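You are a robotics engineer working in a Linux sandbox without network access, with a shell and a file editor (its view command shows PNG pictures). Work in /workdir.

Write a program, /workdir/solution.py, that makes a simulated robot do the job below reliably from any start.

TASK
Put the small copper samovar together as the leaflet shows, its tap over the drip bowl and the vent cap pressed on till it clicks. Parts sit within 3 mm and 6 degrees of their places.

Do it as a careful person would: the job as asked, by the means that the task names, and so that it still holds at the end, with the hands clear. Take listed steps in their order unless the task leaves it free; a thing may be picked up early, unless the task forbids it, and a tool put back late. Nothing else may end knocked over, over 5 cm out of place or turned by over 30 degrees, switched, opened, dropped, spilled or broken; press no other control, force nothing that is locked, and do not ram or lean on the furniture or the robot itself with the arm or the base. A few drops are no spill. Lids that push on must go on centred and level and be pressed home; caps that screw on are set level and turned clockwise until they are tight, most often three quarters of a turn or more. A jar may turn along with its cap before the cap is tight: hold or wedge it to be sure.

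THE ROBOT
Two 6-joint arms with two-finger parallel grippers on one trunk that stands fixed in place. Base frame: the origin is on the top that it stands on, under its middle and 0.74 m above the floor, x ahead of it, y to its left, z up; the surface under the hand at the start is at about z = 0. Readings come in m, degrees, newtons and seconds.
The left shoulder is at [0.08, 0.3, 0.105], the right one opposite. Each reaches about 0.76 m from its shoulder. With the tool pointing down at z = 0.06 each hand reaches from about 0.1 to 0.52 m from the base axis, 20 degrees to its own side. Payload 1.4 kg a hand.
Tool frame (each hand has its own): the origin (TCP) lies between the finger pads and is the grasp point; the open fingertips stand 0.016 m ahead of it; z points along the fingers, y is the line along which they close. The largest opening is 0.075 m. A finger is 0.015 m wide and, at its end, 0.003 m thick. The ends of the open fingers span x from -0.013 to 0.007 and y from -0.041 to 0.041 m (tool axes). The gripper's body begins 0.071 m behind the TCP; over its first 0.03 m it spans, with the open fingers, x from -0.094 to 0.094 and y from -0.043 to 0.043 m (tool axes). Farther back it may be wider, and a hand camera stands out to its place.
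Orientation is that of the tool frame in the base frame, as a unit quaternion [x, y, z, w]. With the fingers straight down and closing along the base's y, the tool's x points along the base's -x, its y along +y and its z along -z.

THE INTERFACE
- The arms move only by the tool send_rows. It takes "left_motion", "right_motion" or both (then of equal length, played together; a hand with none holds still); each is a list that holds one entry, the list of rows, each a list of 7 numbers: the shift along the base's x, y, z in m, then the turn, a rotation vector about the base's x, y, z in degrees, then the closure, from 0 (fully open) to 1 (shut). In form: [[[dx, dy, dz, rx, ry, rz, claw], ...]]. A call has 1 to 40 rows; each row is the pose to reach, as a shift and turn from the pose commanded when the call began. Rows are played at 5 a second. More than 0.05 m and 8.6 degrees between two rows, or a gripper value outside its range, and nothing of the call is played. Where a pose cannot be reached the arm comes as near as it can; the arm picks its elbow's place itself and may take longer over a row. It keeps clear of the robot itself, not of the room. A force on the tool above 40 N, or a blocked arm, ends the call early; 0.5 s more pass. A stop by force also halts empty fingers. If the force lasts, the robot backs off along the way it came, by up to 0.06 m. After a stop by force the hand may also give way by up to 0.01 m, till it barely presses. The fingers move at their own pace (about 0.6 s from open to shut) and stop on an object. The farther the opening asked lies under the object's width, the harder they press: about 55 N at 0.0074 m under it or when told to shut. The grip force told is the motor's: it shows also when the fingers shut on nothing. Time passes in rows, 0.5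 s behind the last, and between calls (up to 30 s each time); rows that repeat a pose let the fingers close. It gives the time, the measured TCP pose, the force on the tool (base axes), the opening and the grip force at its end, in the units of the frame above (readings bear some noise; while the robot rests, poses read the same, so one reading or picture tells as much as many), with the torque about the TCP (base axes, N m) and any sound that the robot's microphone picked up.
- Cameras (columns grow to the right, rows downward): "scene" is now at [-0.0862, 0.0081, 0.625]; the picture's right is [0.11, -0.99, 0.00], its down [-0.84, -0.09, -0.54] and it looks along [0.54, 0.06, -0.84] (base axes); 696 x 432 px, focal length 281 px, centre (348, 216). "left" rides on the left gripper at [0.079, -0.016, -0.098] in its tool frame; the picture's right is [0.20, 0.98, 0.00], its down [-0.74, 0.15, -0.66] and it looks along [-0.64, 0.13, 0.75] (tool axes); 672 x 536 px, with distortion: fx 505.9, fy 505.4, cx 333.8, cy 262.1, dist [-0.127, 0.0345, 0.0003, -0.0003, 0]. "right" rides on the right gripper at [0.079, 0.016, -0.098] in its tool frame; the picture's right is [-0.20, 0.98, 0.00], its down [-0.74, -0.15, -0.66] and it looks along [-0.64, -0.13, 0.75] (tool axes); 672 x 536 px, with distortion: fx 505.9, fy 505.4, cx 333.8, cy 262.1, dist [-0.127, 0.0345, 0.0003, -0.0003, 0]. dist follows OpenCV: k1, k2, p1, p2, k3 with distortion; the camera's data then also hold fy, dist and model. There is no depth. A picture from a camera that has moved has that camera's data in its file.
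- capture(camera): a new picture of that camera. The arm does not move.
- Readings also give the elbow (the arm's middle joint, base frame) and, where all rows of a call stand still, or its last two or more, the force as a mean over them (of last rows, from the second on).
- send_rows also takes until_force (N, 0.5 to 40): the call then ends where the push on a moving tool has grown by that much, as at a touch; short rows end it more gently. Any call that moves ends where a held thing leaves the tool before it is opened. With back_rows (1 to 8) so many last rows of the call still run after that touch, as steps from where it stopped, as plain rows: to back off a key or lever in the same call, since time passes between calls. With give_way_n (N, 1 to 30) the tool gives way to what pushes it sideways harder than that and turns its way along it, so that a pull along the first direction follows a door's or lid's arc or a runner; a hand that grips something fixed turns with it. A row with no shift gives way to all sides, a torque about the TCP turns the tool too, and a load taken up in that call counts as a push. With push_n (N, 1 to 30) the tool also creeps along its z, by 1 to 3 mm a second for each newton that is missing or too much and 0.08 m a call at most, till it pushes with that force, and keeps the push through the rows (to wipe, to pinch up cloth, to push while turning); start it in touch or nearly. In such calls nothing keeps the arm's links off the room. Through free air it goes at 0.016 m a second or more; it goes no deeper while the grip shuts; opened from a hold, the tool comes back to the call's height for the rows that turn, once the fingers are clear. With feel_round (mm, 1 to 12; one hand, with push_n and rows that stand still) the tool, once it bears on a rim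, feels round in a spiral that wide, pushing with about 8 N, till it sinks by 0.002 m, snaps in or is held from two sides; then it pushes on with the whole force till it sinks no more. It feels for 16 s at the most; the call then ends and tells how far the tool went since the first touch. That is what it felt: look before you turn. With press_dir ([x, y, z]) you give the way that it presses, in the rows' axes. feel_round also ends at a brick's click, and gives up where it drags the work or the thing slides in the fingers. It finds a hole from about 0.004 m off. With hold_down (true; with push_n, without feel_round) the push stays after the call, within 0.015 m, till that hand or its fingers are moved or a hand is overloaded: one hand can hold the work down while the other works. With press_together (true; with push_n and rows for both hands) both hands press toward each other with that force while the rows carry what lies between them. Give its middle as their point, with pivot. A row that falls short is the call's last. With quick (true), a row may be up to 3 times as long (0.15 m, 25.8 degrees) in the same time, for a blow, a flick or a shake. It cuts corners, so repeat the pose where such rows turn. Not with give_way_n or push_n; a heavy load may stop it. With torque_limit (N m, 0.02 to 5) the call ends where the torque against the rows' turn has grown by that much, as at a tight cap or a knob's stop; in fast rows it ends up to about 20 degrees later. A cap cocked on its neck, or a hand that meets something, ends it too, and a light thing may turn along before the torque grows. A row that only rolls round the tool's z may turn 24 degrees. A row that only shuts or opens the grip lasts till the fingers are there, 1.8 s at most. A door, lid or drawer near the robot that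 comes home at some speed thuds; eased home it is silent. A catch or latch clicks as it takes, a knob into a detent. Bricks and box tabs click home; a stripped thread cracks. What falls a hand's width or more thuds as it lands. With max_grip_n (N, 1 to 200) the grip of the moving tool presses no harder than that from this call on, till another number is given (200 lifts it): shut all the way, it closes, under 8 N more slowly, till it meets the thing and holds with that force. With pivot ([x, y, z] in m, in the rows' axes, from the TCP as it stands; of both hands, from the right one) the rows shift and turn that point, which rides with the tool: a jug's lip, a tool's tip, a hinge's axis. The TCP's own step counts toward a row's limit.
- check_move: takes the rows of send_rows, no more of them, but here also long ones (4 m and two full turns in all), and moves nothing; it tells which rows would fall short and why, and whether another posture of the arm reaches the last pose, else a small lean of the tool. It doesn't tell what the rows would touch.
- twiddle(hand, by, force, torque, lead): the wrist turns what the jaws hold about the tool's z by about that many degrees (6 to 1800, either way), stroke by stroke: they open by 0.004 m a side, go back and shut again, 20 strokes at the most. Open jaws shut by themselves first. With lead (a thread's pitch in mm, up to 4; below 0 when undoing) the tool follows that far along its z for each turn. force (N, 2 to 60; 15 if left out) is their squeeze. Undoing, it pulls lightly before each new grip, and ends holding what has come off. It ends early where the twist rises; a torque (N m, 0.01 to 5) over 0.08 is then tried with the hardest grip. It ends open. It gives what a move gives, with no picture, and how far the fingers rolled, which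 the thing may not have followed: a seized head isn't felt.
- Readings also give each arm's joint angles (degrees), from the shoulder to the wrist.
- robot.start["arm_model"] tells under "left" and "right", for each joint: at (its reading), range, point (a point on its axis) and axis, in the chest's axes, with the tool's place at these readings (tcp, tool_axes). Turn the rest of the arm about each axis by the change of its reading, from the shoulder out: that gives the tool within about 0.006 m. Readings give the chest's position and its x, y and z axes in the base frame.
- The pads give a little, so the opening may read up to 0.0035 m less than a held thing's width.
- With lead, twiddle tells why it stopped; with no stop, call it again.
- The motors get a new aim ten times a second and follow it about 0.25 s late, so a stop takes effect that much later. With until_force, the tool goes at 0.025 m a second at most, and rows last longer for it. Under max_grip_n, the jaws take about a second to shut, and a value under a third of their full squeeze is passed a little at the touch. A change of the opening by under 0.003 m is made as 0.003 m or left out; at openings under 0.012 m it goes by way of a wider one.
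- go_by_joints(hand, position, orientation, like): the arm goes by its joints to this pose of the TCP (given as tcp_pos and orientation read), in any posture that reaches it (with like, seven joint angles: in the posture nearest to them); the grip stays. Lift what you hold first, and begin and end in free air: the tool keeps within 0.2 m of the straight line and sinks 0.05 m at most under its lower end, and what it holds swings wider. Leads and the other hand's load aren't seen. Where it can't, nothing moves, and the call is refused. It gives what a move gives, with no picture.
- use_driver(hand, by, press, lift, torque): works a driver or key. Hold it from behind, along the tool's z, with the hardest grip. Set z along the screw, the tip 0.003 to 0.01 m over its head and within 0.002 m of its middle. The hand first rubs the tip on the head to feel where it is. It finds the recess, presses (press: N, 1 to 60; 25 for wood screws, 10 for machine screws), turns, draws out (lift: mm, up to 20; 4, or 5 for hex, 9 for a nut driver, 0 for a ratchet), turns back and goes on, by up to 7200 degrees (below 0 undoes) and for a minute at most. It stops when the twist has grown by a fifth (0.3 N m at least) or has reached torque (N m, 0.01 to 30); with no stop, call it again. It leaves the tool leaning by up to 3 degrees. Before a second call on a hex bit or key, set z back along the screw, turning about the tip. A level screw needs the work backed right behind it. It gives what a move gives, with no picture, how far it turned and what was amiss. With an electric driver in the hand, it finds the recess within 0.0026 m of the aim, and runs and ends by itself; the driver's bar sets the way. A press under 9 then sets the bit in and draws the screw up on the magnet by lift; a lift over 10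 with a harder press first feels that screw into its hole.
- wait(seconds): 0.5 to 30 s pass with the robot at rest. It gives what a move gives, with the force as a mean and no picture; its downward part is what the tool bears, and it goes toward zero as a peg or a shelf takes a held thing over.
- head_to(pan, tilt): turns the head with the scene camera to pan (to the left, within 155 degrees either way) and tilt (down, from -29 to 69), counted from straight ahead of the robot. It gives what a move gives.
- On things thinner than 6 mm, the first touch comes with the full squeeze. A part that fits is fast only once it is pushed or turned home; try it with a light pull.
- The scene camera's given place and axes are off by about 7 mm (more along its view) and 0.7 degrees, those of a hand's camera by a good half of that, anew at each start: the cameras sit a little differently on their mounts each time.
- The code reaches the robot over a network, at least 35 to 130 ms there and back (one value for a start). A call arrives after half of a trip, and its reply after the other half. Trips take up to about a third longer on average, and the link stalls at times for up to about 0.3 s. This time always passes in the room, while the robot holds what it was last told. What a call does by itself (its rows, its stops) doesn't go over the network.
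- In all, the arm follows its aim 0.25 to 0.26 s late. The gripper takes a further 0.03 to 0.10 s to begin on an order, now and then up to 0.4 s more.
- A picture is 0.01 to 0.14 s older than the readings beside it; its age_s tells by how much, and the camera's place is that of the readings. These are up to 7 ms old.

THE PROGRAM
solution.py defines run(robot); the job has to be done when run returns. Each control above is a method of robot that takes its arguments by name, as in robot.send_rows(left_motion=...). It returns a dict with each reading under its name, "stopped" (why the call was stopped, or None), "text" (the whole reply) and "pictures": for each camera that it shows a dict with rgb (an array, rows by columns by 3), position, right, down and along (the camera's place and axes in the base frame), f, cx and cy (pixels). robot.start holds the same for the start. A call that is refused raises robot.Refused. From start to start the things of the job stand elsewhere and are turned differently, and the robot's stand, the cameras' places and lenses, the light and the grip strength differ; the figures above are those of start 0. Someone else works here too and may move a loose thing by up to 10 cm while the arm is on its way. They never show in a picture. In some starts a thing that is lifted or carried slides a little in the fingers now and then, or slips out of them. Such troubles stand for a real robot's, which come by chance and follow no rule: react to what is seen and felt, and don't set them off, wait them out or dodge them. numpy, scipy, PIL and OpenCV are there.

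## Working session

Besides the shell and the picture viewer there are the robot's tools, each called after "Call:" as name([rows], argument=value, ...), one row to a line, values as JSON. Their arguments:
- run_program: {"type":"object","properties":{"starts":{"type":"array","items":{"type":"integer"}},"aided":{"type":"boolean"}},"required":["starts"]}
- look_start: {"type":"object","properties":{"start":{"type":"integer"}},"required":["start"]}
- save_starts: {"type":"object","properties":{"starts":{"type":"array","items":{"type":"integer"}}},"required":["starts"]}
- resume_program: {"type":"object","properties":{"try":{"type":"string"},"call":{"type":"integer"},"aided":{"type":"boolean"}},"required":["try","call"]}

Start 0 reads:
clock: 0.0
left_tcp_pos: [0.3993, 0.2962, 0.1166]
left_orientation: [-0.003, 1.0, -0.005, 0.004]
left_contact_force: [0.2, -0.3, 1.3]
left_torque: [0.01, 0.0, -0.03]
left_opening: 0.0749
left_gripper_force: 0.1
left_joint angles: [0.3, 24.5, 0.0, 76.6, 78.5, 89.5, 0.7]
left_elbow: [0.1891, 0.2991, 0.3451]
right_tcp_pos: [0.3995, -0.2971, 0.1306]
right_orientation: [0.004, 1.0, 0.004, 0.003]
right_contact_force: [0.4, 0.8, 0.4]
right_torque: [0.01, -0.02, -0.01]
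right_opening: 0.0749
right_gripper_force: 0.0
right_joint angles: [0.2, 24.8, 0.0, 72.9, 81.8, 89.5, 0.6]
right_elbow: [0.191, -0.2999, 0.3449]
chest position: [0.0, 0.0, 0.1052]
chest axes: [[1.0, 0.0, 0.0], [0.0, 1.0, 0.0], [0.0, 0.0, 1.0]]
head pan, tilt: [6.2, 57.2]
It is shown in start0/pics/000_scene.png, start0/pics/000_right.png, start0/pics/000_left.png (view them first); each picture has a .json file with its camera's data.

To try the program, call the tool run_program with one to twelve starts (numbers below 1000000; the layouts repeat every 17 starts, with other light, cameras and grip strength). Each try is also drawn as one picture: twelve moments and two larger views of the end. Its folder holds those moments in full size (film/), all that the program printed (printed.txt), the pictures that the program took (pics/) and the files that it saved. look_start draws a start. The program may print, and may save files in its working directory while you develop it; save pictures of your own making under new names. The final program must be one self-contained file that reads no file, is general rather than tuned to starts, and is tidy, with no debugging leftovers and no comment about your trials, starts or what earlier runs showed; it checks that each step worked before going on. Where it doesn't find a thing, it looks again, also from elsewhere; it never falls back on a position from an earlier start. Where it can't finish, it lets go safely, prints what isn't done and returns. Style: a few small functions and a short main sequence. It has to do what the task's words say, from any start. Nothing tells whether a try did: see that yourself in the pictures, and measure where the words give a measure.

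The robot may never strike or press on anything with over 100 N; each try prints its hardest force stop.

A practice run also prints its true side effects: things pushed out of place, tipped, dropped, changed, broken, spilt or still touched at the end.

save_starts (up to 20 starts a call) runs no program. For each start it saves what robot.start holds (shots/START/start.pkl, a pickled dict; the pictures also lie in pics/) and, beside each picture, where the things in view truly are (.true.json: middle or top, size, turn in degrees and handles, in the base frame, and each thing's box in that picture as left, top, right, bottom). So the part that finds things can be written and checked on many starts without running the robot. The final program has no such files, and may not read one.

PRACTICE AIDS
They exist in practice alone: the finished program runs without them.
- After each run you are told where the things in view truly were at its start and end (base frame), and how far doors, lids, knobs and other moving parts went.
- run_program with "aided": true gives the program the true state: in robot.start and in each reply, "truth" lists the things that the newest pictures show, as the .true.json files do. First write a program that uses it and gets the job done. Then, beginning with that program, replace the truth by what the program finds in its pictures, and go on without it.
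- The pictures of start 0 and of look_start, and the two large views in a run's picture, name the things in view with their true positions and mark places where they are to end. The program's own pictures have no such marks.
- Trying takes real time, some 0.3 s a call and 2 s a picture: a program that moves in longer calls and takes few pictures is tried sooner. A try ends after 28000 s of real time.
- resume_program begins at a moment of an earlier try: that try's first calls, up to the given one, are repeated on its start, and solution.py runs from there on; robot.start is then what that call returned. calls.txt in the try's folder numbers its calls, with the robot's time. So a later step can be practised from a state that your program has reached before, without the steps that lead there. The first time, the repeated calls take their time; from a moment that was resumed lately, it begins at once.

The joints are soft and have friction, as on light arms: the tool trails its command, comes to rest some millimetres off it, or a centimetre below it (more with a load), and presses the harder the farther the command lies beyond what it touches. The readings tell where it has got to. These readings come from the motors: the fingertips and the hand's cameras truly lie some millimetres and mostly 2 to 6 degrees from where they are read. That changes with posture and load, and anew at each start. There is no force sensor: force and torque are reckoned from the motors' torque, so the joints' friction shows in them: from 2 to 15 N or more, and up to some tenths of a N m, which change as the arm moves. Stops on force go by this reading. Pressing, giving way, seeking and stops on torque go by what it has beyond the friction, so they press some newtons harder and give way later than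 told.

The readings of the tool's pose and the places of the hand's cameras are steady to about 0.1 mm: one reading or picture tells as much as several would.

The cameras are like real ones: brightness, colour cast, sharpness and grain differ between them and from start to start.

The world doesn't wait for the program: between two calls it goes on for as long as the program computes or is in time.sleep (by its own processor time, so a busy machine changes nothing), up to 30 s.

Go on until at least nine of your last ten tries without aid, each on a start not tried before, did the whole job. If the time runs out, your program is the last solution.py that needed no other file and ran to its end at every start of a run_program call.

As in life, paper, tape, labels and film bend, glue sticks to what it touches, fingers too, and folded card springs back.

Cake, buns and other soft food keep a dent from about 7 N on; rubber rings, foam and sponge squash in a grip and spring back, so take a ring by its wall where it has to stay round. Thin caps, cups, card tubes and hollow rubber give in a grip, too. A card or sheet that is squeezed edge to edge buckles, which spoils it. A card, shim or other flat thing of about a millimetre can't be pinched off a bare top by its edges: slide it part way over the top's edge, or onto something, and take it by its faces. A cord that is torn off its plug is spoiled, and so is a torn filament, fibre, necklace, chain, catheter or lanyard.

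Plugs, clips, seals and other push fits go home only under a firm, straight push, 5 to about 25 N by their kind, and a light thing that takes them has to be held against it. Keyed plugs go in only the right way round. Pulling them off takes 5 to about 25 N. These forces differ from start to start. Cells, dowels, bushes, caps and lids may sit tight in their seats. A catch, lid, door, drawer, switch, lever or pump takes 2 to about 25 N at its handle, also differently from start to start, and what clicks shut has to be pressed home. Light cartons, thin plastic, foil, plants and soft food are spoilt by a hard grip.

```bash
cd /workdir; ls -laR . | head -50; cat start0/pics/*.json; nproc; free -g; python3 -c "import cv2, scipy, numpy; print(cv2.__version__, scipy.__version__, numpy.__version__)"
```

```text
.:
total 16
drwxr-xr-x  4 agent agent 4096 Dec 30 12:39 .
drwxr-xr-x 22 root  root  4096 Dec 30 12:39 ..
drwxr-xr-x  2 agent agent 4096 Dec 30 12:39 pics
drwxr-xr-x  3 agent agent 4096 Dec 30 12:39 start0

./pics:
total 8
drwxr-xr-x 2 agent agent 4096 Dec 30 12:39 .
drwxr-xr-x 4 agent agent 4096 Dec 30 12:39 ..

./start0:
total 12
drwxr-xr-x 3 agent agent 4096 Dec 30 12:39 .
drwxr-xr-x 4 agent agent 4096 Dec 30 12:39 ..
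drwxr-xr-x 2 agent agent 4096 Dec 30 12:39 pics

./start0/pics:
total 1376
drwxr-xr-x 2 agent agent   4096 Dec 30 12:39 .
drwxr-xr-x 3 agent agent   4096 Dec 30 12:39 ..
-rw-r--r-- 1 agent agent    273 Jan  1  1970 000_left.json
-rw-r--r-- 1 agent agent 405138 Jan  1  1970 000_left.png
-rw-r--r-- 1 agent agent    278 Jan  1  1970 000_right.json
-rw-r--r-- 1 agent agent 450196 Jan  1  1970 000_right.png
-rw-r--r-- 1 agent agent    198 Jan  1  1970 000_scene.json
-rw-r--r-- 1 agent agent 531316 Jan  1  1970 000_scene.png
{"position": [0.3202, 0.2797, 0.2139], "right": [-0.2085, 0.978, -0.01], "down": [0.7327, 0.163, 0.6608], "along": [0.6479, 0.1305, -0.7504], "f": 505.9, "cx": 333.8, "cy": 262.1, "fy": 505.4, "dist": [-0.127, 0.0345, 0.0003, -0.0003, 0], "model": "radial", "age_s": 0.038}{"position": [0.3194, -0.2809, 0.2282], "right": [0.2104, 0.9775, 0.0106], "down": [0.7327, -0.1648, 0.6603], "along": [0.6472, -0.1313, -0.7509], "f": 505.9, "cx": 333.8, "cy": 262.1, "fy": 505.4, "dist": [-0.127, 0.0345, 0.0003, -0.0003, 0], "model": "radial", "age_s": 0.014}{"position": [-0.0862, 0.0081, 0.625], "right": [0.1086, -0.9941, 0.0], "down": [-0.8354, -0.0912, -0.5419], "along": [0.5387, 0.0588, -0.8404], "f": 280.8, "cx": 348.0, "cy": 216.0, "age_s": 0.035}2
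               total        used        free      shared  buff/cache   available
Mem:               3           0           3           0           0           3
Swap:              0           0           0
4.12.0 1.16.1 2.3.5
```

View /workdir/start0/pics/000_scene.png

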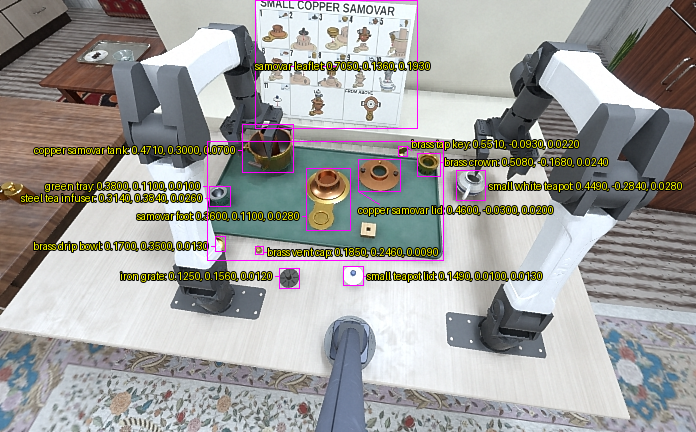

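View /workdir/start0/pics/000_right.png

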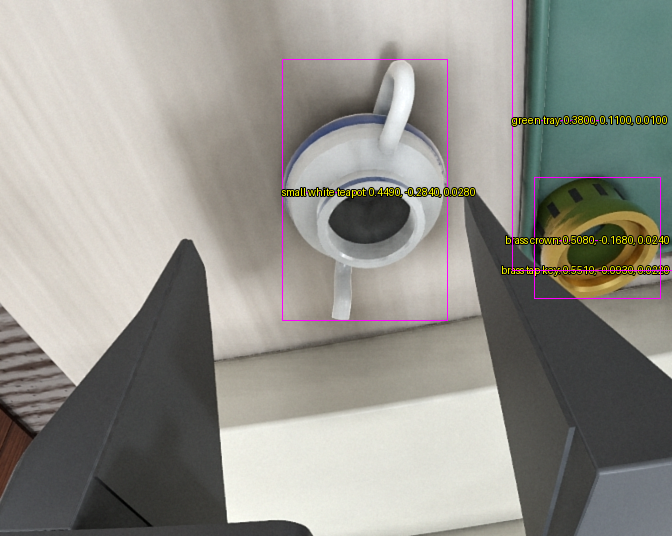

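View /workdir/start0/pics/000_left.png

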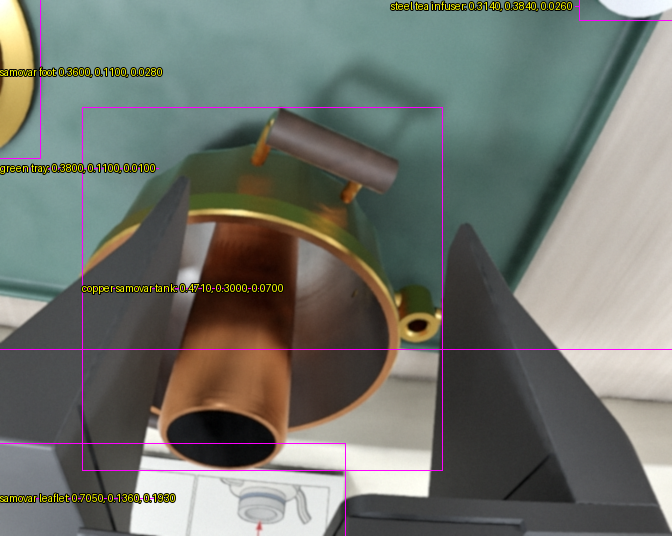

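Call:
save_starts(starts=[0,1,2,3,4,5,6,7,8,9,10,11,12,13,14,15,16])

```text
shots/0: start.pkl, pics/000_scene.true.json, pics/000_right.true.json, pics/000_left.true.json
shots/1: start.pkl, pics/000_scene.true.json, pics/000_right.true.json, pics/000_left.true.json
shots/2: start.pkl, pics/000_scene.true.json, pics/000_right.true.json, pics/000_left.true.json
shots/3: start.pkl, pics/000_scene.true.json, pics/000_right.true.json, pics/000_left.true.json
shots/4: start.pkl, pics/000_scene.true.json, pics/000_right.true.json, pics/000_left.true.json
shots/5: start.pkl, pics/000_scene.true.json, pics/000_right.true.json, pics/000_left.true.json
shots/6: start.pkl, pics/000_scene.true.json, pics/000_right.true.json, pics/000_left.true.json
shots/7: start.pkl, pics/000_scene.true.json, pics/000_right.true.json, pics/000_left.true.json
shots/8: start.pkl, pics/000_scene.true.json, pics/000_right.true.json, pics/000_left.true.json
shots/9: start.pkl, pics/000_scene.true.json, pics/000_right.true.json, pics/000_left.true.json
shots/10: start.pkl, pics/000_scene.true.json, pics/000_right.true.json, pics/000_left.true.json
shots/11: start.pkl, pics/000_scene.true.json, pics/000_right.true.json, pics/000_left.true.json
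shots/12: start.pkl, pics/000_scene.true.json, pics/000_right.true.json, pics/000_left.true.json
shots/13: start.pkl, pics/000_scene.true.json, pics/000_right.true.json, pics/000_left.true.json
shots/14: start.pkl, pics/000_scene.true.json, pics/000_right.true.json, pics/000_left.true.json
shots/15: start.pkl, pics/000_scene.true.json, pics/000_right.true.json, pics/000_left.true.json
shots/16: start.pkl, pics/000_scene.true.json, pics/000_right.true.json, pics/000_left.true.json
```

```bash
cd /workdir; ls -R shots | head -40; cat shots/0/pics/*scene*.true.json
```

```text
shots:
0
1
10
11
12
13
14
15
16
2
3
4
5
6
7
8
9

shots/0:
pics
start.pkl

shots/0/pics:
000_left.json
000_left.png
000_left.true.json
000_right.json
000_right.png
000_right.true.json
000_scene.json
000_scene.png
000_scene.true.json

shots/1:
pics
start.pkl

shots/1/pics:
000_left.json
{"time_s": 0.0, "things": [{"name": "iron grate", "centre": [0.125, 0.156, 0.012], "size": [0.046, 0.046, 0.023], "yaw": -170.0, "tilt": 0, "foot_top_z": [0.0, 0.023], "box": [279, 268, 299, 288]}, {"name": "brass drip bowl", "centre": [0.17, 0.35, 0.013], "size": [0.056, 0.053, 0.026], "yaw": -144.0, "tilt": 0, "foot_top_z": [0.0, 0.026], "box": [215, 236, 225, 251]}, {"name": "copper samovar tank", "centre": [0.471, 0.3, 0.07], "size": [0.17, 0.171, 0.128], "yaw": 165.0, "tilt": 0, "foot_top_z": [0.006, 0.134], "box": [242, 124, 293, 172]}, {"name": "brass tap key", "centre": [0.551, -0.093, 0.022], "size": [0.029, 0.018, 0.044], "yaw": -71.0, "tilt": 0, "foot_top_z": [0.0, 0.044], "box": [398, 146, 407, 156]}, {"name": "copper samovar lid", "centre": [0.46, -0.03, 0.02], "size": [0.12, 0.12, 0.027], "yaw": -90.0, "tilt": 0, "foot_top_z": [0.006, 0.033], "box": [358, 159, 400, 191]}, {"name": "brass crown", "centre":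 [0.508, -0.168, 0.024], "size": [0.061, 0.061, 0.036], "yaw": -12.0, "tilt": 0, "foot_top_z": [0.006, 0.042], "box": [417, 153, 440, 176]}, {"name": "small white teapot", "centre": [0.449, -0.284, 0.028], "size": [0.13, 0.074, 0.056], "yaw": 157.0, "tilt": 0, "foot_top_z": [0.0, 0.056], "box": [456, 170, 485, 200]}, {"name": "steel tea infuser", "centre": [0.314, 0.384, 0.026], "size": [0.046, 0.046, 0.039], "yaw": -93.0, "tilt": 0, "foot_top_z": [0.006, 0.045], "box": [209, 186, 230, 206]}, {"name": "small teapot lid", "centre": [0.149, 0.01, 0.013], "size": [0.046, 0.046, 0.026], "yaw": -65.0, "tilt": 0, "foot_top_z": [0.0, 0.026], "box": [343, 266, 363, 285]}, {"name": "brass vent cap", "centre": [0.185, 0.246, 0.009], "size": [0.016, 0.016, 0.018], "yaw": -155.0, "tilt": 0, "foot_top_z": [0.0, 0.018], "box": [255, 246, 263, 254]}, {"name": "samovar foot", "centre": [0.36, 0.11, 0.028], "size": [0.124, 0.204, 0.044], "yaw": -90.0, "tilt": 0, "foot_top_z": [0.006, 0.05], "box": [306, 168, 350, 230]}, {"name": "green tray", "centre": [0.38, 0.11, 0.01], "size": [0.62, 0.33, 0.02], "yaw": -90.0, "tilt": 0, "foot_top_z": [0.0, 0.02], "box": [207, 141, 443, 260]}, {"name": "samovar leaflet", "centre": [0.705, 0.136, 0.193], "size": [0.42, 0.193, 0.265], "yaw": -90.0, "tilt": 0, "foot_top_z": [0.06, 0.325], "box": [255, 0, 417, 128]}]}
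```

```bash
cd /workdir; cat > show_true.py <<'E'
import json,sys,pickle
for s in range(17):
    t=json.load(open(f'shots/{s}/pics/000_scene.true.json'))
    print('---',s)
    for th in t['things']:
        print('  %-24s'%th['name'],th['centre'],th['size'],th['yaw'],th['tilt'],th['foot_top_z'],{k:v for k,v in th.items() if k not in('name','centre','size','yaw','tilt','foot_top_z','box')})
E
python3 show_true.py; python3 -c "
import pickle
d=pickle.load(open('shots/0/start.pkl','rb'))
for k,v in d.items():
    if k!='pictures': print(k,':',v)
print({k:(v if k!='rgb' else v.shape) for k,v in d['pictures']['scene'].items()})
"
```

```text
--- 0
  iron grate               [0.125, 0.156, 0.012] [0.046, 0.046, 0.023] -170.0 0 [0.0, 0.023] {}
  brass drip bowl          [0.17, 0.35, 0.013] [0.056, 0.053, 0.026] -144.0 0 [0.0, 0.026] {}
  copper samovar tank      [0.471, 0.3, 0.07] [0.17, 0.171, 0.128] 165.0 0 [0.006, 0.134] {}
  brass tap key            [0.551, -0.093, 0.022] [0.029, 0.018, 0.044] -71.0 0 [0.0, 0.044] {}
  copper samovar lid       [0.46, -0.03, 0.02] [0.12, 0.12, 0.027] -90.0 0 [0.006, 0.033] {}
  brass crown              [0.508, -0.168, 0.024] [0.061, 0.061, 0.036] -12.0 0 [0.006, 0.042] {}
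  small white teapot       [0.449, -0.284, 0.028] [0.13, 0.074, 0.056] 157.0 0 [0.0, 0.056] {}
  steel tea infuser        [0.314, 0.384, 0.026] [0.046, 0.046, 0.039] -93.0 0 [0.006, 0.045] {}
  small teapot lid         [0.149, 0.01, 0.013] [0.046, 0.046, 0.026] -65.0 0 [0.0, 0.026] {}
  brass vent cap           [0.185, 0.246, 0.009] [0.016, 0.016, 0.018] -155.0 0 [0.0, 0.018] {}
  samovar foot             [0.36, 0.11, 0.028] [0.124, 0.204, 0.044] -90.0 0 [0.006, 0.05] {}
  green tray               [0.38, 0.11, 0.01] [0.62, 0.33, 0.02] -90.0 0 [0.0, 0.02] {}
  samovar leaflet          [0.705, 0.136, 0.193] [0.42, 0.193, 0.265] -90.0 0 [0.06, 0.325] {}
--- 1
  iron grate               [0.264, 0.155, 0.018] [0.046, 0.046, 0.023] 70.0 0 [0.006, 0.029] {}
  brass drip bowl          [0.251, 0.243, 0.019] [0.056, 0.053, 0.026] 138.0 0 [0.006, 0.032] {}
  copper samovar tank      [0.432, 0.193, 0.07] [0.17, 0.171, 0.128] 81.0 0 [0.006, 0.134] {}
  brass tap key            [0.141, 0.135, 0.022] [0.029, 0.018, 0.044] 115.0 0 [0.0, 0.044] {}
  copper samovar lid       [0.46, -0.13, 0.02] [0.12, 0.12, 0.027] -90.0 0 [0.006, 0.033] {}
  brass crown              [0.506, -0.248, 0.024] [0.061, 0.061, 0.036] 109.0 0 [0.006, 0.042] {}
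  small white teapot       [0.375, -0.27, 0.034] [0.13, 0.074, 0.056] -90.0 0 [0.006, 0.062] {}
  steel tea infuser        [0.149, 0.054, 0.02] [0.046, 0.046, 0.039] 139.0 0 [0.0, 0.039] {}
  small teapot lid         [0.198, -0.107, 0.016] [0.046, 0.046, 0.026] -43.0 17 [-0.005, 0.038] {}
  brass vent cap           [0.365, -0.139, 0.015] [0.016, 0.016, 0.018] -121.0 0 [0.006, 0.024] {}
  samovar foot             [0.36, 0.01, 0.028] [0.124, 0.204, 0.044] -90.0 0 [0.006, 0.05] {}
  green tray               [0.38, 0.01, 0.01] [0.62, 0.33, 0.02] -90.0 0 [0.0, 0.02] {}
  samovar leaflet          [0.702, 0.021, 0.193] [0.42, 0.193, 0.265] -89.0 0 [0.06, 0.325] {}
--- 2
  iron grate               [0.141, 0.206, 0.012] [0.046, 0.046, 0.023] -90.0 0 [0.0, 0.023] {}
  brass drip bowl          [0.219, 0.082, 0.019] [0.056, 0.053, 0.026] 6.0 0 [0.006, 0.032] {}
  copper samovar tank      [0.407, 0.228, 0.07] [0.17, 0.171, 0.128] -106.0 0 [0.006, 0.134] {}
  brass tap key            [0.183, -0.154, 0.028] [0.029, 0.018, 0.044] 112.0 0 [0.006, 0.05] {}
  copper samovar lid       [0.42, -0.248, 0.02] [0.12, 0.12, 0.027] 0.0 0 [0.006, 0.033] {}
  brass crown              [0.38, -0.428, 0.018] [0.061, 0.061, 0.036] 153.0 0 [0.0, 0.036] {}
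  small white teapot       [0.261, -0.297, 0.034] [0.13, 0.074, 0.056] 2.0 0 [0.006, 0.062] {}
  steel tea infuser        [0.062, 0.11, 0.02] [0.046, 0.046, 0.039] -31.0 0 [0.0, 0.039] {}
  small teapot lid         [0.058, -0.15, 0.013] [0.046, 0.046, 0.026] 34.0 0 [0.0, 0.026] {}
  brass vent cap           [0.263, -0.193, 0.015] [0.016, 0.016, 0.018] -155.0 0 [0.006, 0.024] {}
  samovar foot             [0.31, -0.04, 0.028] [0.124, 0.204, 0.044] -90.0 0 [0.006, 0.05] {}
  green tray               [0.33, -0.04, 0.01] [0.62, 0.33, 0.02] -90.0 0 [0.0, 0.02] {}
  samovar leaflet          [0.651, -0.053, 0.193] [0.42, 0.193, 0.265] -89.0 0 [0.06, 0.325] {}
--- 3
  iron grate               [0.439, -0.043, 0.018] [0.046, 0.046, 0.023] 56.0 0 [0.006, 0.029] {}
  brass drip bowl          [0.12, -0.068, 0.013] [0.056, 0.053, 0.026] -91.0 0 [0.0, 0.026] {}
  copper samovar tank      [0.442, 0.091, 0.07] [0.17, 0.171, 0.128] -92.0 0 [0.006, 0.134] {}
  copper samovar lid       [0.46, -0.33, 0.02] [0.12, 0.12, 0.027] -90.0 0 [0.006, 0.033] {}
  brass crown              [0.481, -0.454, 0.024] [0.061, 0.061, 0.036] -54.0 0 [0.006, 0.042] {}
  small white teapot       [0.335, -0.567, 0.028] [0.13, 0.074, 0.056] 54.0 0 [0.0, 0.056] {}
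  steel tea infuser        [0.308, -0.056, 0.026] [0.046, 0.046, 0.039] -41.0 0 [0.006, 0.045] {}
  small teapot lid         [0.112, -0.452, 0.013] [0.046, 0.046, 0.026] 101.0 0 [0.0, 0.026] {}
  brass vent cap           [0.144, -0.121, 0.009] [0.016, 0.016, 0.018] 89.0 0 [0.0, 0.018] {}
  samovar foot             [0.36, -0.19, 0.028] [0.124, 0.204, 0.044] -90.0 0 [0.006, 0.05] {}
  green tray               [0.38, -0.19, 0.01] [0.62, 0.33, 0.02] -90.0 0 [0.0, 0.02] {}
  samovar leaflet          [0.7, -0.185, 0.193] [0.42, 0.193, 0.265] -89.0 0 [0.06, 0.325] {}
--- 4
  iron grate               [0.317, 0.134, 0.018] [0.046, 0.046, 0.023] 70.0 0 [0.006, 0.029] {}
  brass drip bowl          [0.146, 0.153, 0.013] [0.056, 0.053, 0.026] 130.0 0 [0.0, 0.026] {}
  copper samovar tank      [0.401, 0.285, 0.07] [0.17, 0.171, 0.128] -92.0 0 [0.006, 0.134] {}
  brass tap key            [0.57, -0.192, 0.022] [0.029, 0.018, 0.044] 177.0 0 [0.0, 0.044] {}
  copper samovar lid       [0.46, -0.13, 0.02] [0.12, 0.12, 0.027] -90.0 0 [0.006, 0.033] {}
  brass crown              [0.433, -0.257, 0.024] [0.061, 0.061, 0.036] -16.0 0 [0.006, 0.042] {}
  small white teapot       [0.272, -0.222, 0.034] [0.13, 0.074, 0.056] -1.0 0 [0.006, 0.062] {}
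  steel tea infuser        [0.458, 0.139, 0.026] [0.046, 0.046, 0.039] 107.0 0 [0.006, 0.045] {}
  small teapot lid         [0.374, -0.341, 0.013] [0.046, 0.046, 0.026] 94.0 0 [0.0, 0.026] {}
  brass vent cap           [0.178, -0.166, 0.009] [0.016, 0.016, 0.018] -125.0 0 [0.0, 0.018] {}
  samovar foot             [0.36, 0.01, 0.028] [0.124, 0.204, 0.044] -90.0 0 [0.006, 0.05] {}
  green tray               [0.38, 0.01, 0.01] [0.62, 0.33, 0.02] -90.0 0 [0.0, 0.02] {}
  samovar leaflet          [0.706, -0.003, 0.193] [0.42, 0.193, 0.265] -91.0 0 [0.06, 0.325] {}
--- 5
  iron grate               [0.178, -0.183, 0.012] [0.046, 0.046, 0.023] -57.0 0 [0.0, 0.023] {}
  brass drip bowl          [0.269, 0.297, 0.019] [0.056, 0.053, 0.026] -141.0 2 [0.005, 0.034] {}
  copper samovar tank      [0.454, 0.239, 0.07] [0.17, 0.171, 0.128] -100.0 0 [0.006, 0.134] {}
  brass tap key            [0.437, -0.383, 0.022] [0.029, 0.018, 0.044] 150.0 0 [0.0, 0.044] {}
  copper samovar lid       [0.46, -0.13, 0.02] [0.12, 0.12, 0.027] -90.0 0 [0.006, 0.033] {}
  brass crown              [0.534, -0.343, 0.018] [0.061, 0.061, 0.036] -93.0 0 [0.0, 0.036] {}
  small white teapot       [0.353, -0.271, 0.034] [0.13, 0.074, 0.056] 88.0 0 [0.006, 0.062] {}
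  steel tea infuser        [0.137, 0.13, 0.02] [0.046, 0.046, 0.039] 68.0 0 [0.0, 0.039] {}
  small teapot lid         [0.27, -0.177, 0.019] [0.046, 0.046, 0.026] -60.0 0 [0.006, 0.032] {}
  brass vent cap           [0.335, -0.082, 0.015] [0.016, 0.016, 0.018] -156.0 0 [0.006, 0.024] {}
  samovar foot             [0.36, 0.01, 0.028] [0.124, 0.204, 0.044] -90.0 0 [0.006, 0.05] {}
  green tray               [0.38, 0.01, 0.01] [0.62, 0.33, 0.02] -90.0 0 [0.0, 0.02] {}
  samovar leaflet          [0.702, -0.017, 0.193] [0.42, 0.193, 0.265] -88.0 0 [0.06, 0.325] {}
--- 6
  iron grate               [0.264, 0.246, 0.018] [0.046, 0.046, 0.023] 110.0 0 [0.006, 0.029] {}
  brass drip bowl          [0.376, 0.358, 0.013] [0.056, 0.053, 0.026] -64.0 0 [0.0, 0.026] {}
  copper samovar tank      [0.429, 0.2, 0.07] [0.17, 0.171, 0.128] -90.0 0 [0.006, 0.134] {}
  brass tap key            [0.102, 0.005, 0.022] [0.029, 0.018, 0.044] -64.0 0 [0.0, 0.044] {}
  copper samovar lid       [0.46, -0.13, 0.02] [0.12, 0.12, 0.027] -90.0 0 [0.006, 0.033] {}
  brass crown              [0.449, -0.372, 0.018] [0.061, 0.061, 0.036] -142.0 0 [0.0, 0.036] {}
  small white teapot       [0.345, -0.205, 0.034] [0.13, 0.074, 0.056] -90.0 0 [0.006, 0.062] {}
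  steel tea infuser        [0.154, -0.098, 0.02] [0.046, 0.046, 0.039] -151.0 0 [0.0, 0.039] {}
  small teapot lid         [0.143, -0.203, 0.013] [0.046, 0.046, 0.026] 165.0 0 [0.0, 0.026] {}
  brass vent cap           [0.317, -0.308, 0.009] [0.016, 0.016, 0.018] 112.0 0 [0.0, 0.018] {}
  samovar foot             [0.36, 0.01, 0.028] [0.124, 0.204, 0.044] -90.0 0 [0.006, 0.05] {}
  green tray               [0.38, 0.01, 0.01] [0.62, 0.33, 0.02] -90.0 0 [0.0, 0.02] {}
  samovar leaflet          [0.686, 0.016, 0.193] [0.42, 0.193, 0.265] -89.0 0 [0.06, 0.325] {}
--- 7
  iron grate               [0.296, 0.222, 0.018] [0.046, 0.046, 0.023] -84.0 0 [0.006, 0.029] {}
  brass drip bowl          [0.39, 0.363, 0.013] [0.056, 0.053, 0.026] 59.0 0 [0.0, 0.026] {}
  copper samovar tank      [0.453, 0.186, 0.07] [0.17, 0.171, 0.128] 168.0 0 [0.006, 0.134] {}
  brass tap key            [0.562, -0.228, 0.022] [0.029, 0.018, 0.044] 29.0 0 [0.0, 0.044] {}
  copper samovar lid       [0.46, -0.13, 0.02] [0.12, 0.12, 0.027] -90.0 0 [0.006, 0.033] {}
  brass crown              [0.527, -0.331, 0.018] [0.061, 0.061, 0.036] -171.0 0 [0.0, 0.036] {}
  small white teapot       [0.157, -0.188, 0.028] [0.13, 0.074, 0.056] 7.0 0 [0.0, 0.056] {}
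  steel tea infuser        [0.196, 0.048, 0.02] [0.046, 0.046, 0.039] -101.0 0 [0.0, 0.039] {}
  small teapot lid         [0.325, -0.23, 0.019] [0.046, 0.046, 0.026] 37.0 0 [0.006, 0.032] {}
  brass vent cap           [0.383, -0.365, 0.009] [0.016, 0.016, 0.018] -86.0 0 [0.0, 0.018] {}
  samovar foot             [0.36, 0.01, 0.028] [0.124, 0.204, 0.044] -90.0 0 [0.006, 0.05] {}
  green tray               [0.38, 0.01, 0.01] [0.62, 0.33, 0.02] -90.0 0 [0.0, 0.02] {}
  samovar leaflet          [0.7, 0.009, 0.193] [0.42, 0.193, 0.265] -88.0 0 [0.06, 0.325] {}
--- 8
  iron grate               [0.143, -0.022, 0.012] [0.046, 0.046, 0.023] 117.0 0 [0.0, 0.023] {}
  brass drip bowl          [0.28, 0.365, 0.013] [0.056, 0.053, 0.026] 57.0 0 [0.0, 0.026] {}
  copper samovar tank      [0.459, 0.202, 0.07] [0.17, 0.171, 0.128] -7.0 0 [0.006, 0.134] {}
  brass tap key            [0.045, -0.078, 0.022] [0.029, 0.018, 0.044] 0.0 0 [0.0, 0.044] {}
  copper samovar lid       [0.46, -0.13, 0.02] [0.12, 0.12, 0.027] -90.0 0 [0.006, 0.033] {}
  brass crown              [0.45, -0.247, 0.024] [0.061, 0.061, 0.036] 149.0 0 [0.006, 0.042] {}
  small white teapot       [0.345, -0.205, 0.034] [0.13, 0.074, 0.056] -90.0 0 [0.006, 0.062] {}
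  steel tea infuser        [0.297, 0.183, 0.026] [0.046, 0.046, 0.039] -90.0 0 [0.006, 0.045] {}
  small teapot lid         [0.562, -0.184, 0.016] [0.046, 0.046, 0.026] -180.0 16 [-0.003, 0.035] {}
  brass vent cap           [0.194, -0.22, 0.009] [0.016, 0.016, 0.018] -15.0 0 [0.0, 0.018] {}
  samovar foot             [0.36, 0.01, 0.028] [0.124, 0.204, 0.044] -90.0 0 [0.006, 0.05] {}
  green tray               [0.38, 0.01, 0.01] [0.62, 0.33, 0.02] -90.0 0 [0.0, 0.02] {}
  samovar leaflet          [0.698, -0.015, 0.193] [0.42, 0.193, 0.265] -90.0 0 [0.06, 0.325] {}
--- 9
  iron grate               [0.292, 0.153, 0.018] [0.046, 0.046, 0.023] -77.0 0 [0.006, 0.029] {}
  brass drip bowl          [0.229, 0.356, 0.013] [0.056, 0.053, 0.026] 31.0 0 [0.0, 0.026] {}
  copper samovar tank      [0.462, 0.27, 0.07] [0.17, 0.171, 0.128] -63.0 0 [0.006, 0.134] {}
  brass tap key            [0.517, -0.023, 0.028] [0.029, 0.018, 0.044] -168.0 0 [0.006, 0.05] {}
  copper samovar lid       [0.46, -0.13, 0.02] [0.12, 0.12, 0.027] -90.0 0 [0.006, 0.033] {}
  brass crown              [0.325, -0.371, 0.018] [0.061, 0.061, 0.036] -21.0 0 [0.0, 0.036] {}
  small white teapot       [0.345, -0.205, 0.034] [0.13, 0.074, 0.056] -90.0 0 [0.006, 0.062] {}
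  steel tea infuser        [0.168, 0.099, 0.02] [0.046, 0.046, 0.039] 39.0 0 [0.0, 0.039] {}
  small teapot lid         [0.144, -0.191, 0.013] [0.046, 0.046, 0.026] 22.0 0 [0.0, 0.026] {}
  brass vent cap           [0.502, -0.228, 0.015] [0.016, 0.016, 0.018] -92.0 0 [0.006, 0.024] {}
  samovar foot             [0.36, 0.01, 0.028] [0.124, 0.204, 0.044] -90.0 0 [0.006, 0.05] {}
  green tray               [0.38, 0.01, 0.01] [0.62, 0.33, 0.02] -90.0 0 [0.0, 0.02] {}
  samovar leaflet          [0.696, -0.002, 0.193] [0.42, 0.193, 0.265] -93.0 0 [0.06, 0.325] {}
--- 10
  iron grate               [0.139, 0.195, 0.012] [0.046, 0.046, 0.023] 1.0 0 [0.0, 0.023] {}
  brass drip bowl          [0.214, 0.311, 0.019] [0.056, 0.053, 0.026] 57.0 0 [0.006, 0.032] {}
  copper samovar tank      [0.391, 0.267, 0.07] [0.17, 0.171, 0.128] -99.0 0 [0.006, 0.134] {}
  brass tap key            [0.511, -0.016, 0.022] [0.029, 0.018, 0.044] -127.0 0 [0.0, 0.044] {}
  copper samovar lid       [0.41, -0.08, 0.02] [0.12, 0.12, 0.027] -90.0 0 [0.006, 0.033] {}
  brass crown              [0.461, -0.211, 0.024] [0.061, 0.061, 0.036] 149.0 0 [0.006, 0.042] {}
  small white teapot       [0.295, -0.155, 0.034] [0.13, 0.074, 0.056] -90.0 0 [0.006, 0.062] {}
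  steel tea infuser        [0.084, 0.095, 0.02] [0.046, 0.046, 0.039] -118.0 0 [0.0, 0.039] {}
  small teapot lid         [0.296, -0.267, 0.016] [0.046, 0.046, 0.026] -59.0 17 [-0.005, 0.038] {}
  brass vent cap           [0.45, 0.131, 0.015] [0.016, 0.016, 0.018] 125.0 0 [0.006, 0.024] {}
  samovar foot             [0.31, 0.06, 0.028] [0.124, 0.204, 0.044] -90.0 0 [0.006, 0.05] {}
  green tray               [0.33, 0.06, 0.01] [0.62, 0.33, 0.02] -90.0 0 [0.0, 0.02] {}
  samovar leaflet          [0.646, 0.061, 0.193] [0.42, 0.193, 0.265] -87.0 0 [0.06, 0.325] {}
--- 11
  iron grate               [0.3, 0.11, 0.018] [0.046, 0.046, 0.023] -94.0 0 [0.006, 0.029] {}
  brass drip bowl          [0.285, 0.187, 0.019] [0.056, 0.053, 0.026] 138.0 0 [0.006, 0.032] {}
  copper samovar tank      [0.455, 0.19, 0.07] [0.17, 0.171, 0.128] -88.0 0 [0.006, 0.134] {}
  brass tap key            [0.555, -0.137, 0.022] [0.029, 0.018, 0.044] 19.0 0 [0.0, 0.044] {}
  copper samovar lid       [0.46, -0.13, 0.02] [0.12, 0.12, 0.027] -90.0 0 [0.006, 0.033] {}
  brass crown              [0.353, -0.365, 0.018] [0.061, 0.061, 0.036] -66.0 0 [0.0, 0.036] {}
  small white teapot       [0.345, -0.205, 0.034] [0.13, 0.074, 0.056] -90.0 0 [0.006, 0.062] {}
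  steel tea infuser        [0.151, 0.157, 0.02] [0.046, 0.046, 0.039] 138.0 0 [0.0, 0.039] {}
  small teapot lid         [0.117, -0.069, 0.013] [0.046, 0.046, 0.026] -176.0 0 [0.0, 0.026] {}
  brass vent cap           [0.494, 0.002, 0.015] [0.016, 0.016, 0.018] -140.0 0 [0.006, 0.024] {}
  samovar foot             [0.36, 0.01, 0.028] [0.124, 0.204, 0.044] -90.0 0 [0.006, 0.05] {}
  green tray               [0.38, 0.01, 0.01] [0.62, 0.33, 0.02] -90.0 0 [0.0, 0.02] {}
  samovar leaflet          [0.692, -0.006, 0.193] [0.42, 0.193, 0.265] -92.0 0 [0.06, 0.325] {}
--- 12
  iron grate               [0.191, 0.02, 0.012] [0.046, 0.046, 0.023] 142.0 0 [0.0, 0.023] {}
  brass drip bowl          [0.26, 0.293, 0.019] [0.056, 0.053, 0.026] 180.0 0 [0.006, 0.032] {}
  copper samovar tank      [0.429, 0.3, 0.07] [0.17, 0.171, 0.128] -90.0 0 [0.006, 0.134] {}
  brass tap key            [0.158, 0.162, 0.022] [0.029, 0.018, 0.044] 18.0 0 [0.0, 0.044] {}
  copper samovar lid       [0.46, -0.03, 0.02] [0.12, 0.12, 0.027] -90.0 0 [0.006, 0.033] {}
  brass crown              [0.47, -0.15, 0.024] [0.061, 0.061, 0.036] -90.0 0 [0.006, 0.042] {}
  small white teapot       [0.345, -0.105, 0.034] [0.13, 0.074, 0.056] -90.0 0 [0.006, 0.062] {}
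  steel tea infuser        [0.152, 0.286, 0.02] [0.046, 0.046, 0.039] 109.0 0 [0.0, 0.039] {}
  small teapot lid         [0.431, -0.271, 0.013] [0.046, 0.046, 0.026] 111.0 0 [0.0, 0.026] {}
  brass vent cap           [0.194, 0.21, 0.009] [0.016, 0.016, 0.018] 133.0 0 [0.0, 0.018] {}
  samovar foot             [0.36, 0.11, 0.028] [0.124, 0.204, 0.044] -90.0 0 [0.006, 0.05] {}
  green tray               [0.38, 0.11, 0.01] [0.62, 0.33, 0.02] -90.0 0 [0.0, 0.02] {}
  samovar leaflet          [0.693, 0.134, 0.193] [0.42, 0.193, 0.265] -93.0 0 [0.06, 0.325] {}
--- 13
  iron grate               [0.159, 0.168, 0.012] [0.046, 0.046, 0.023] 13.0 0 [0.0, 0.023] {}
  brass drip bowl          [0.274, 0.279, 0.019] [0.056, 0.053, 0.026] 100.0 0 [0.006, 0.032] {}
  copper samovar tank      [0.429, 0.3, 0.07] [0.17, 0.171, 0.128] -90.0 0 [0.006, 0.134] {}
  brass tap key            [0.401, -0.128, 0.028] [0.029, 0.018, 0.044] 58.0 0 [0.006, 0.05] {}
  copper samovar lid       [0.46, -0.03, 0.02] [0.12, 0.12, 0.027] -90.0 0 [0.006, 0.033] {}
  brass crown              [0.46, -0.271, 0.018] [0.061, 0.061, 0.036] -145.0 0 [0.0, 0.036] {}
  small white teapot       [0.165, -0.174, 0.028] [0.13, 0.074, 0.056] -34.0 0 [0.0, 0.056] {}
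  steel tea infuser        [0.149, 0.251, 0.02] [0.046, 0.046, 0.039] 142.0 0 [0.0, 0.039] {}
  small teapot lid         [0.169, 0.028, 0.013] [0.046, 0.046, 0.026] 44.0 0 [0.0, 0.026] {}
  brass vent cap           [0.307, -0.108, 0.015] [0.016, 0.016, 0.018] 65.0 0 [0.006, 0.024] {}
  samovar foot             [0.36, 0.11, 0.028] [0.124, 0.204, 0.044] -90.0 0 [0.006, 0.05] {}
  green tray               [0.38, 0.11, 0.01] [0.62, 0.33, 0.02] -90.0 0 [0.0, 0.02] {}
  samovar leaflet          [0.688, 0.115, 0.193] [0.42, 0.193, 0.265] -90.0 0 [0.06, 0.325] {}
--- 14
  iron grate               [0.148, 0.013, 0.012] [0.046, 0.046, 0.023] 93.0 0 [0.0, 0.023] {}
  brass drip bowl          [0.267, 0.358, 0.019] [0.056, 0.053, 0.026] -149.0 0 [0.006, 0.032] {}
  copper samovar tank      [0.431, 0.417, 0.07] [0.17, 0.171, 0.128] 168.0 0 [0.006, 0.134] {}
  brass tap key            [0.202, -0.002, 0.022] [0.029, 0.018, 0.044] -98.0 0 [0.0, 0.044] {}
  copper samovar lid       [0.46, -0.03, 0.02] [0.12, 0.12, 0.027] -90.0 0 [0.006, 0.033] {}
  brass crown              [0.47, -0.15, 0.024] [0.061, 0.061, 0.036] -90.0 0 [0.006, 0.042] {}
  small white teapot       [0.345, -0.105, 0.034] [0.13, 0.074, 0.056] -90.0 0 [0.006, 0.062] {}
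  steel tea infuser        [0.185, 0.146, 0.02] [0.046, 0.046, 0.039] 26.0 0 [0.0, 0.039] {}
  small teapot lid         [0.45, -0.271, 0.013] [0.046, 0.046, 0.026] -152.0 0 [0.0, 0.026] {}
  brass vent cap           [0.374, 0.2, 0.015] [0.016, 0.016, 0.018] 173.0 0 [0.006, 0.024] {}
  samovar foot             [0.36, 0.11, 0.028] [0.124, 0.204, 0.044] -90.0 0 [0.006, 0.05] {}
  green tray               [0.38, 0.11, 0.01] [0.62, 0.33, 0.02] -90.0 0 [0.0, 0.02] {}
  samovar leaflet          [0.699, 0.114, 0.193] [0.42, 0.193, 0.265] -88.0 0 [0.06, 0.325] {}
--- 15
  iron grate               [0.161, 0.168, 0.012] [0.046, 0.046, 0.023] -102.0 0 [0.0, 0.023] {}
  brass drip bowl          [0.334, 0.339, 0.019] [0.056, 0.053, 0.026] -10.0 0 [0.006, 0.032] {}
  copper samovar tank      [0.475, 0.362, 0.07] [0.17, 0.171, 0.128] 95.0 0 [0.006, 0.134] {}
  brass tap key            [0.151, 0.246, 0.022] [0.029, 0.018, 0.044] 142.0 0 [0.0, 0.044] {}
  copper samovar lid       [0.387, -0.035, 0.02] [0.12, 0.12, 0.027] 88.0 0 [0.006, 0.033] {}
  brass crown              [0.337, -0.285, 0.018] [0.061, 0.061, 0.036] 146.0 0 [0.0, 0.036] {}
  small white teapot       [0.16, 0.002, 0.028] [0.13, 0.074, 0.056] 107.0 0 [0.0, 0.056] {}
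  steel tea infuser        [0.476, 0.234, 0.026] [0.046, 0.046, 0.039] -178.0 0 [0.006, 0.045] {}
  small teapot lid         [0.437, -0.265, 0.013] [0.046, 0.046, 0.026] -166.0 0 [0.0, 0.026] {}
  brass vent cap           [0.365, -0.181, 0.015] [0.016, 0.016, 0.018] 41.0 0 [0.006, 0.024] {}
  samovar foot             [0.36, 0.11, 0.028] [0.124, 0.204, 0.044] -90.0 0 [0.006, 0.05] {}
  green tray               [0.38, 0.11, 0.01] [0.62, 0.33, 0.02] -90.0 0 [0.0, 0.02] {}
  samovar leaflet          [0.692, 0.101, 0.193] [0.42, 0.193, 0.265] -91.0 0 [0.06, 0.325] {}
--- 16
  iron grate               [0.164, 0.068, 0.012] [0.046, 0.046, 0.023] 0.0 0 [0.0, 0.023] {}
  copper samovar tank      [0.429, 0.3, 0.07] [0.17, 0.171, 0.128] -90.0 0 [0.006, 0.134] {}
  brass tap key            [0.501, 0.104, 0.028] [0.029, 0.018, 0.044] 68.0 0 [0.006, 0.05] {}
  copper samovar lid       [0.46, -0.03, 0.02] [0.12, 0.12, 0.027] -90.0 0 [0.006, 0.033] {}
  brass crown              [0.526, -0.235, 0.018] [0.061, 0.061, 0.036] 88.0 0 [0.0, 0.036] {}
  small white teapot       [0.154, -0.046, 0.028] [0.13, 0.074, 0.056] -106.0 0 [0.0, 0.056] {}
  steel tea infuser        [0.3, 0.219, 0.026] [0.046, 0.046, 0.039] -169.0 0 [0.006, 0.045] {}
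  small teapot lid         [0.339, -0.266, 0.013] [0.046, 0.046, 0.026] 136.0 0 [0.0, 0.026] {}
  brass vent cap           [0.571, -0.073, 0.008] [0.016, 0.016, 0.018] 84.0 90 [-0.001, 0.017] {}
  samovar foot             [0.36, 0.11, 0.028] [0.124, 0.204, 0.044] -90.0 0 [0.006, 0.05] {}
  green tray               [0.38, 0.11, 0.01] [0.62, 0.33, 0.02] -90.0 0 [0.0, 0.02] {}
  samovar leaflet          [0.698, 0.115, 0.193] [0.42, 0.193, 0.265] -91.0 0 [0.06, 0.325] {}
stopped : None
text : clock: 0.0
left_tcp_pos: [0.3993, 0.2962, 0.1166]
left_orientation: [-0.003, 1.0, -0.005, 0.004]
left_contact_force: [0.2, -0.3, 1.3]
left_torque: [0.01, 0.0, -0.03]
left_opening: 0.0749
left_gripper_force: 0.1
left_joint angles: [0.3, 24.5, 0.0, 76.6, 78.5, 89.5, 0.7]
left_elbow: [0.1891, 0.2991, 0.3451]
right_tcp_pos: [0.3995, -0.2971, 0.1306]
right_orientation: [0.004, 1.0, 0.004, 0.003]
right_contact_force: [0.4, 0.8, 0.4]
right_torque: [0.01, -0.02, -0.01]
right_opening: 0.0749
right_gripper_force: 0.0
right_joint angles: [0.2, 24.8, 0.0, 72.9, 81.8, 89.5, 0.6]
right_elbow: [0.191, -0.2999, 0.3449]
chest position: [0.0, 0.0, 0.1052]
chest axes: [[1.0, 0.0, 0.0], [0.0, 1.0, 0.0], [0.0, 0.0, 1.0]]
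head pan, tilt: [6.2, 57.2]
clock : 0.0
left_tcp_pos : [0.3993, 0.2962, 0.1166]
left_orientation : [-0.003, 1.0, -0.005, 0.004]
left_contact_force : [0.2, -0.3, 1.3]
left_torque : [0.01, 0.0, -0.03]
left_opening : 0.0749
left_gripper_force : 0.1
left_joint angles : [0.3, 24.5, 0.0, 76.6, 78.5, 89.5, 0.7]
left_elbow : [0.1891, 0.2991, 0.3451]
right_tcp_pos : [0.3995, -0.2971, 0.1306]
right_orientation : [0.004, 1.0, 0.004, 0.003]
right_contact_force : [0.4, 0.8, 0.4]
right_torque : [0.01, -0.02, -0.01]
right_opening : 0.0749
right_gripper_force : 0.0
right_joint angles : [0.2, 24.8, 0.0, 72.9, 81.8, 89.5, 0.6]
right_elbow : [0.191, -0.2999, 0.3449]
chest position : [0.0, 0.0, 0.1052]
chest axes : [[1.0, 0.0, 0.0], [0.0, 1.0, 0.0], [0.0, 0.0, 1.0]]
head pan, tilt : [6.2, 57.2]
arm_model : {'left': {'at': [0.29, 24.5, 0.01, 76.56, 78.49, 89.45, 0.69], 'range': [[-148.0, 173.0], [-88.0, 118.0], [0.0, 0.0], [2.0, 175.0], [-88.0, 88.0], [2.0, 178.0], [-118.0, 118.0]], 'point': [[0.06, 0.3, -0.0409], [0.08, 0.2999, 0.0], [0.08, 0.2999, 0.0], [0.1895, 0.2993, 0.2403], [0.4414, 0.2981, 0.2522], [0.4815, 0.2979, 0.1785], [0.4423, 0.2977, 0.1429]], 'axis': [[0.0, 0.0, -1.0], [0.005, 1.0, 0.0], [0.0, 0.0, 0.0], [0.005, 1.0, 0.0], [0.005, 1.0, 0.0], [1.0, -0.005, 0.0079], [-0.0078, 0.0096, 0.9999]], 'slides': [False, False, False, False, False, False, False], 'tcp': [0.3993, 0.2962, 0.0115], 'tool_axes': [[-0.9999, -0.007, -0.0078], [-0.0069, 0.9999, -0.0097], [0.0078, -0.0096, -0.9999]]}, 'right': {'at': [0.2, 24.84, 0.0, 72.89, 81.85, 89.55, 0.61], 'range': [[-148.0, 173.0], [-88.0, 118.0], [0.0, 0.0], [2.0, 175.0], [-88.0, 88.0], [2.0, 178.0], [-118.0, 118.0]], 'point': [[0.06, -0.3, -0.0409], [0.08, -0.2999, 0.0], [0.08, -0.2999, 0.0], [0.1909, -0.2995, 0.2396], [0.4417, -0.2986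, 0.2661], [0.4818, -0.2985, 0.1924], [0.4425, -0.2984, 0.1568]], 'axis': [[0.0, 0.0, 1.0], [-0.0036, 1.0, 0.0], [0.0, 0.0, 0.0], [-0.0036, 1.0, 0.0], [-0.0036, 1.0, 0.0], [-1.0, -0.0036, -0.0075], [0.0074, 0.0079, -0.9999]], 'slides': [False, False, False, False, False, False, False], 'tcp': [0.3995, -0.297, 0.0255], 'tool_axes': [[-1.0, 0.007, -0.0074], [0.0069, 0.9999, 0.008], [0.0074, 0.0079, -0.9999]]}}
{'position': array([-0.0862,  0.0081,  0.625 ]), 'right': array([ 0.1086, -0.9941,  0.    ]), 'down': array([-0.8354, -0.0912, -0.5419]), 'along': array([ 0.5387,  0.0588, -0.8404]), 'f': 280.8, 'cx': 348.0, 'cy': 216.0, 'age_s': 0.035, 'rgb': (432, 696, 3)}
```

```bash
cd /workdir; python3 -c "
import cv2,numpy as np
ims=[cv2.imread(f'shots/{s}/pics/000_scene.png') for s in range(17)]
for k in range(3):
    g=ims[6*k:6*k+6]
    while len(g)<6: g.append(np.zeros_like(g[0]))
    cv2.imwrite(f'pics/m{k}.png',np.vstack([np.hstack(g[0:2]),np.hstack(g[2:4]),np.hstack(g[4:6])]))
"
```

```text
(no output)
```

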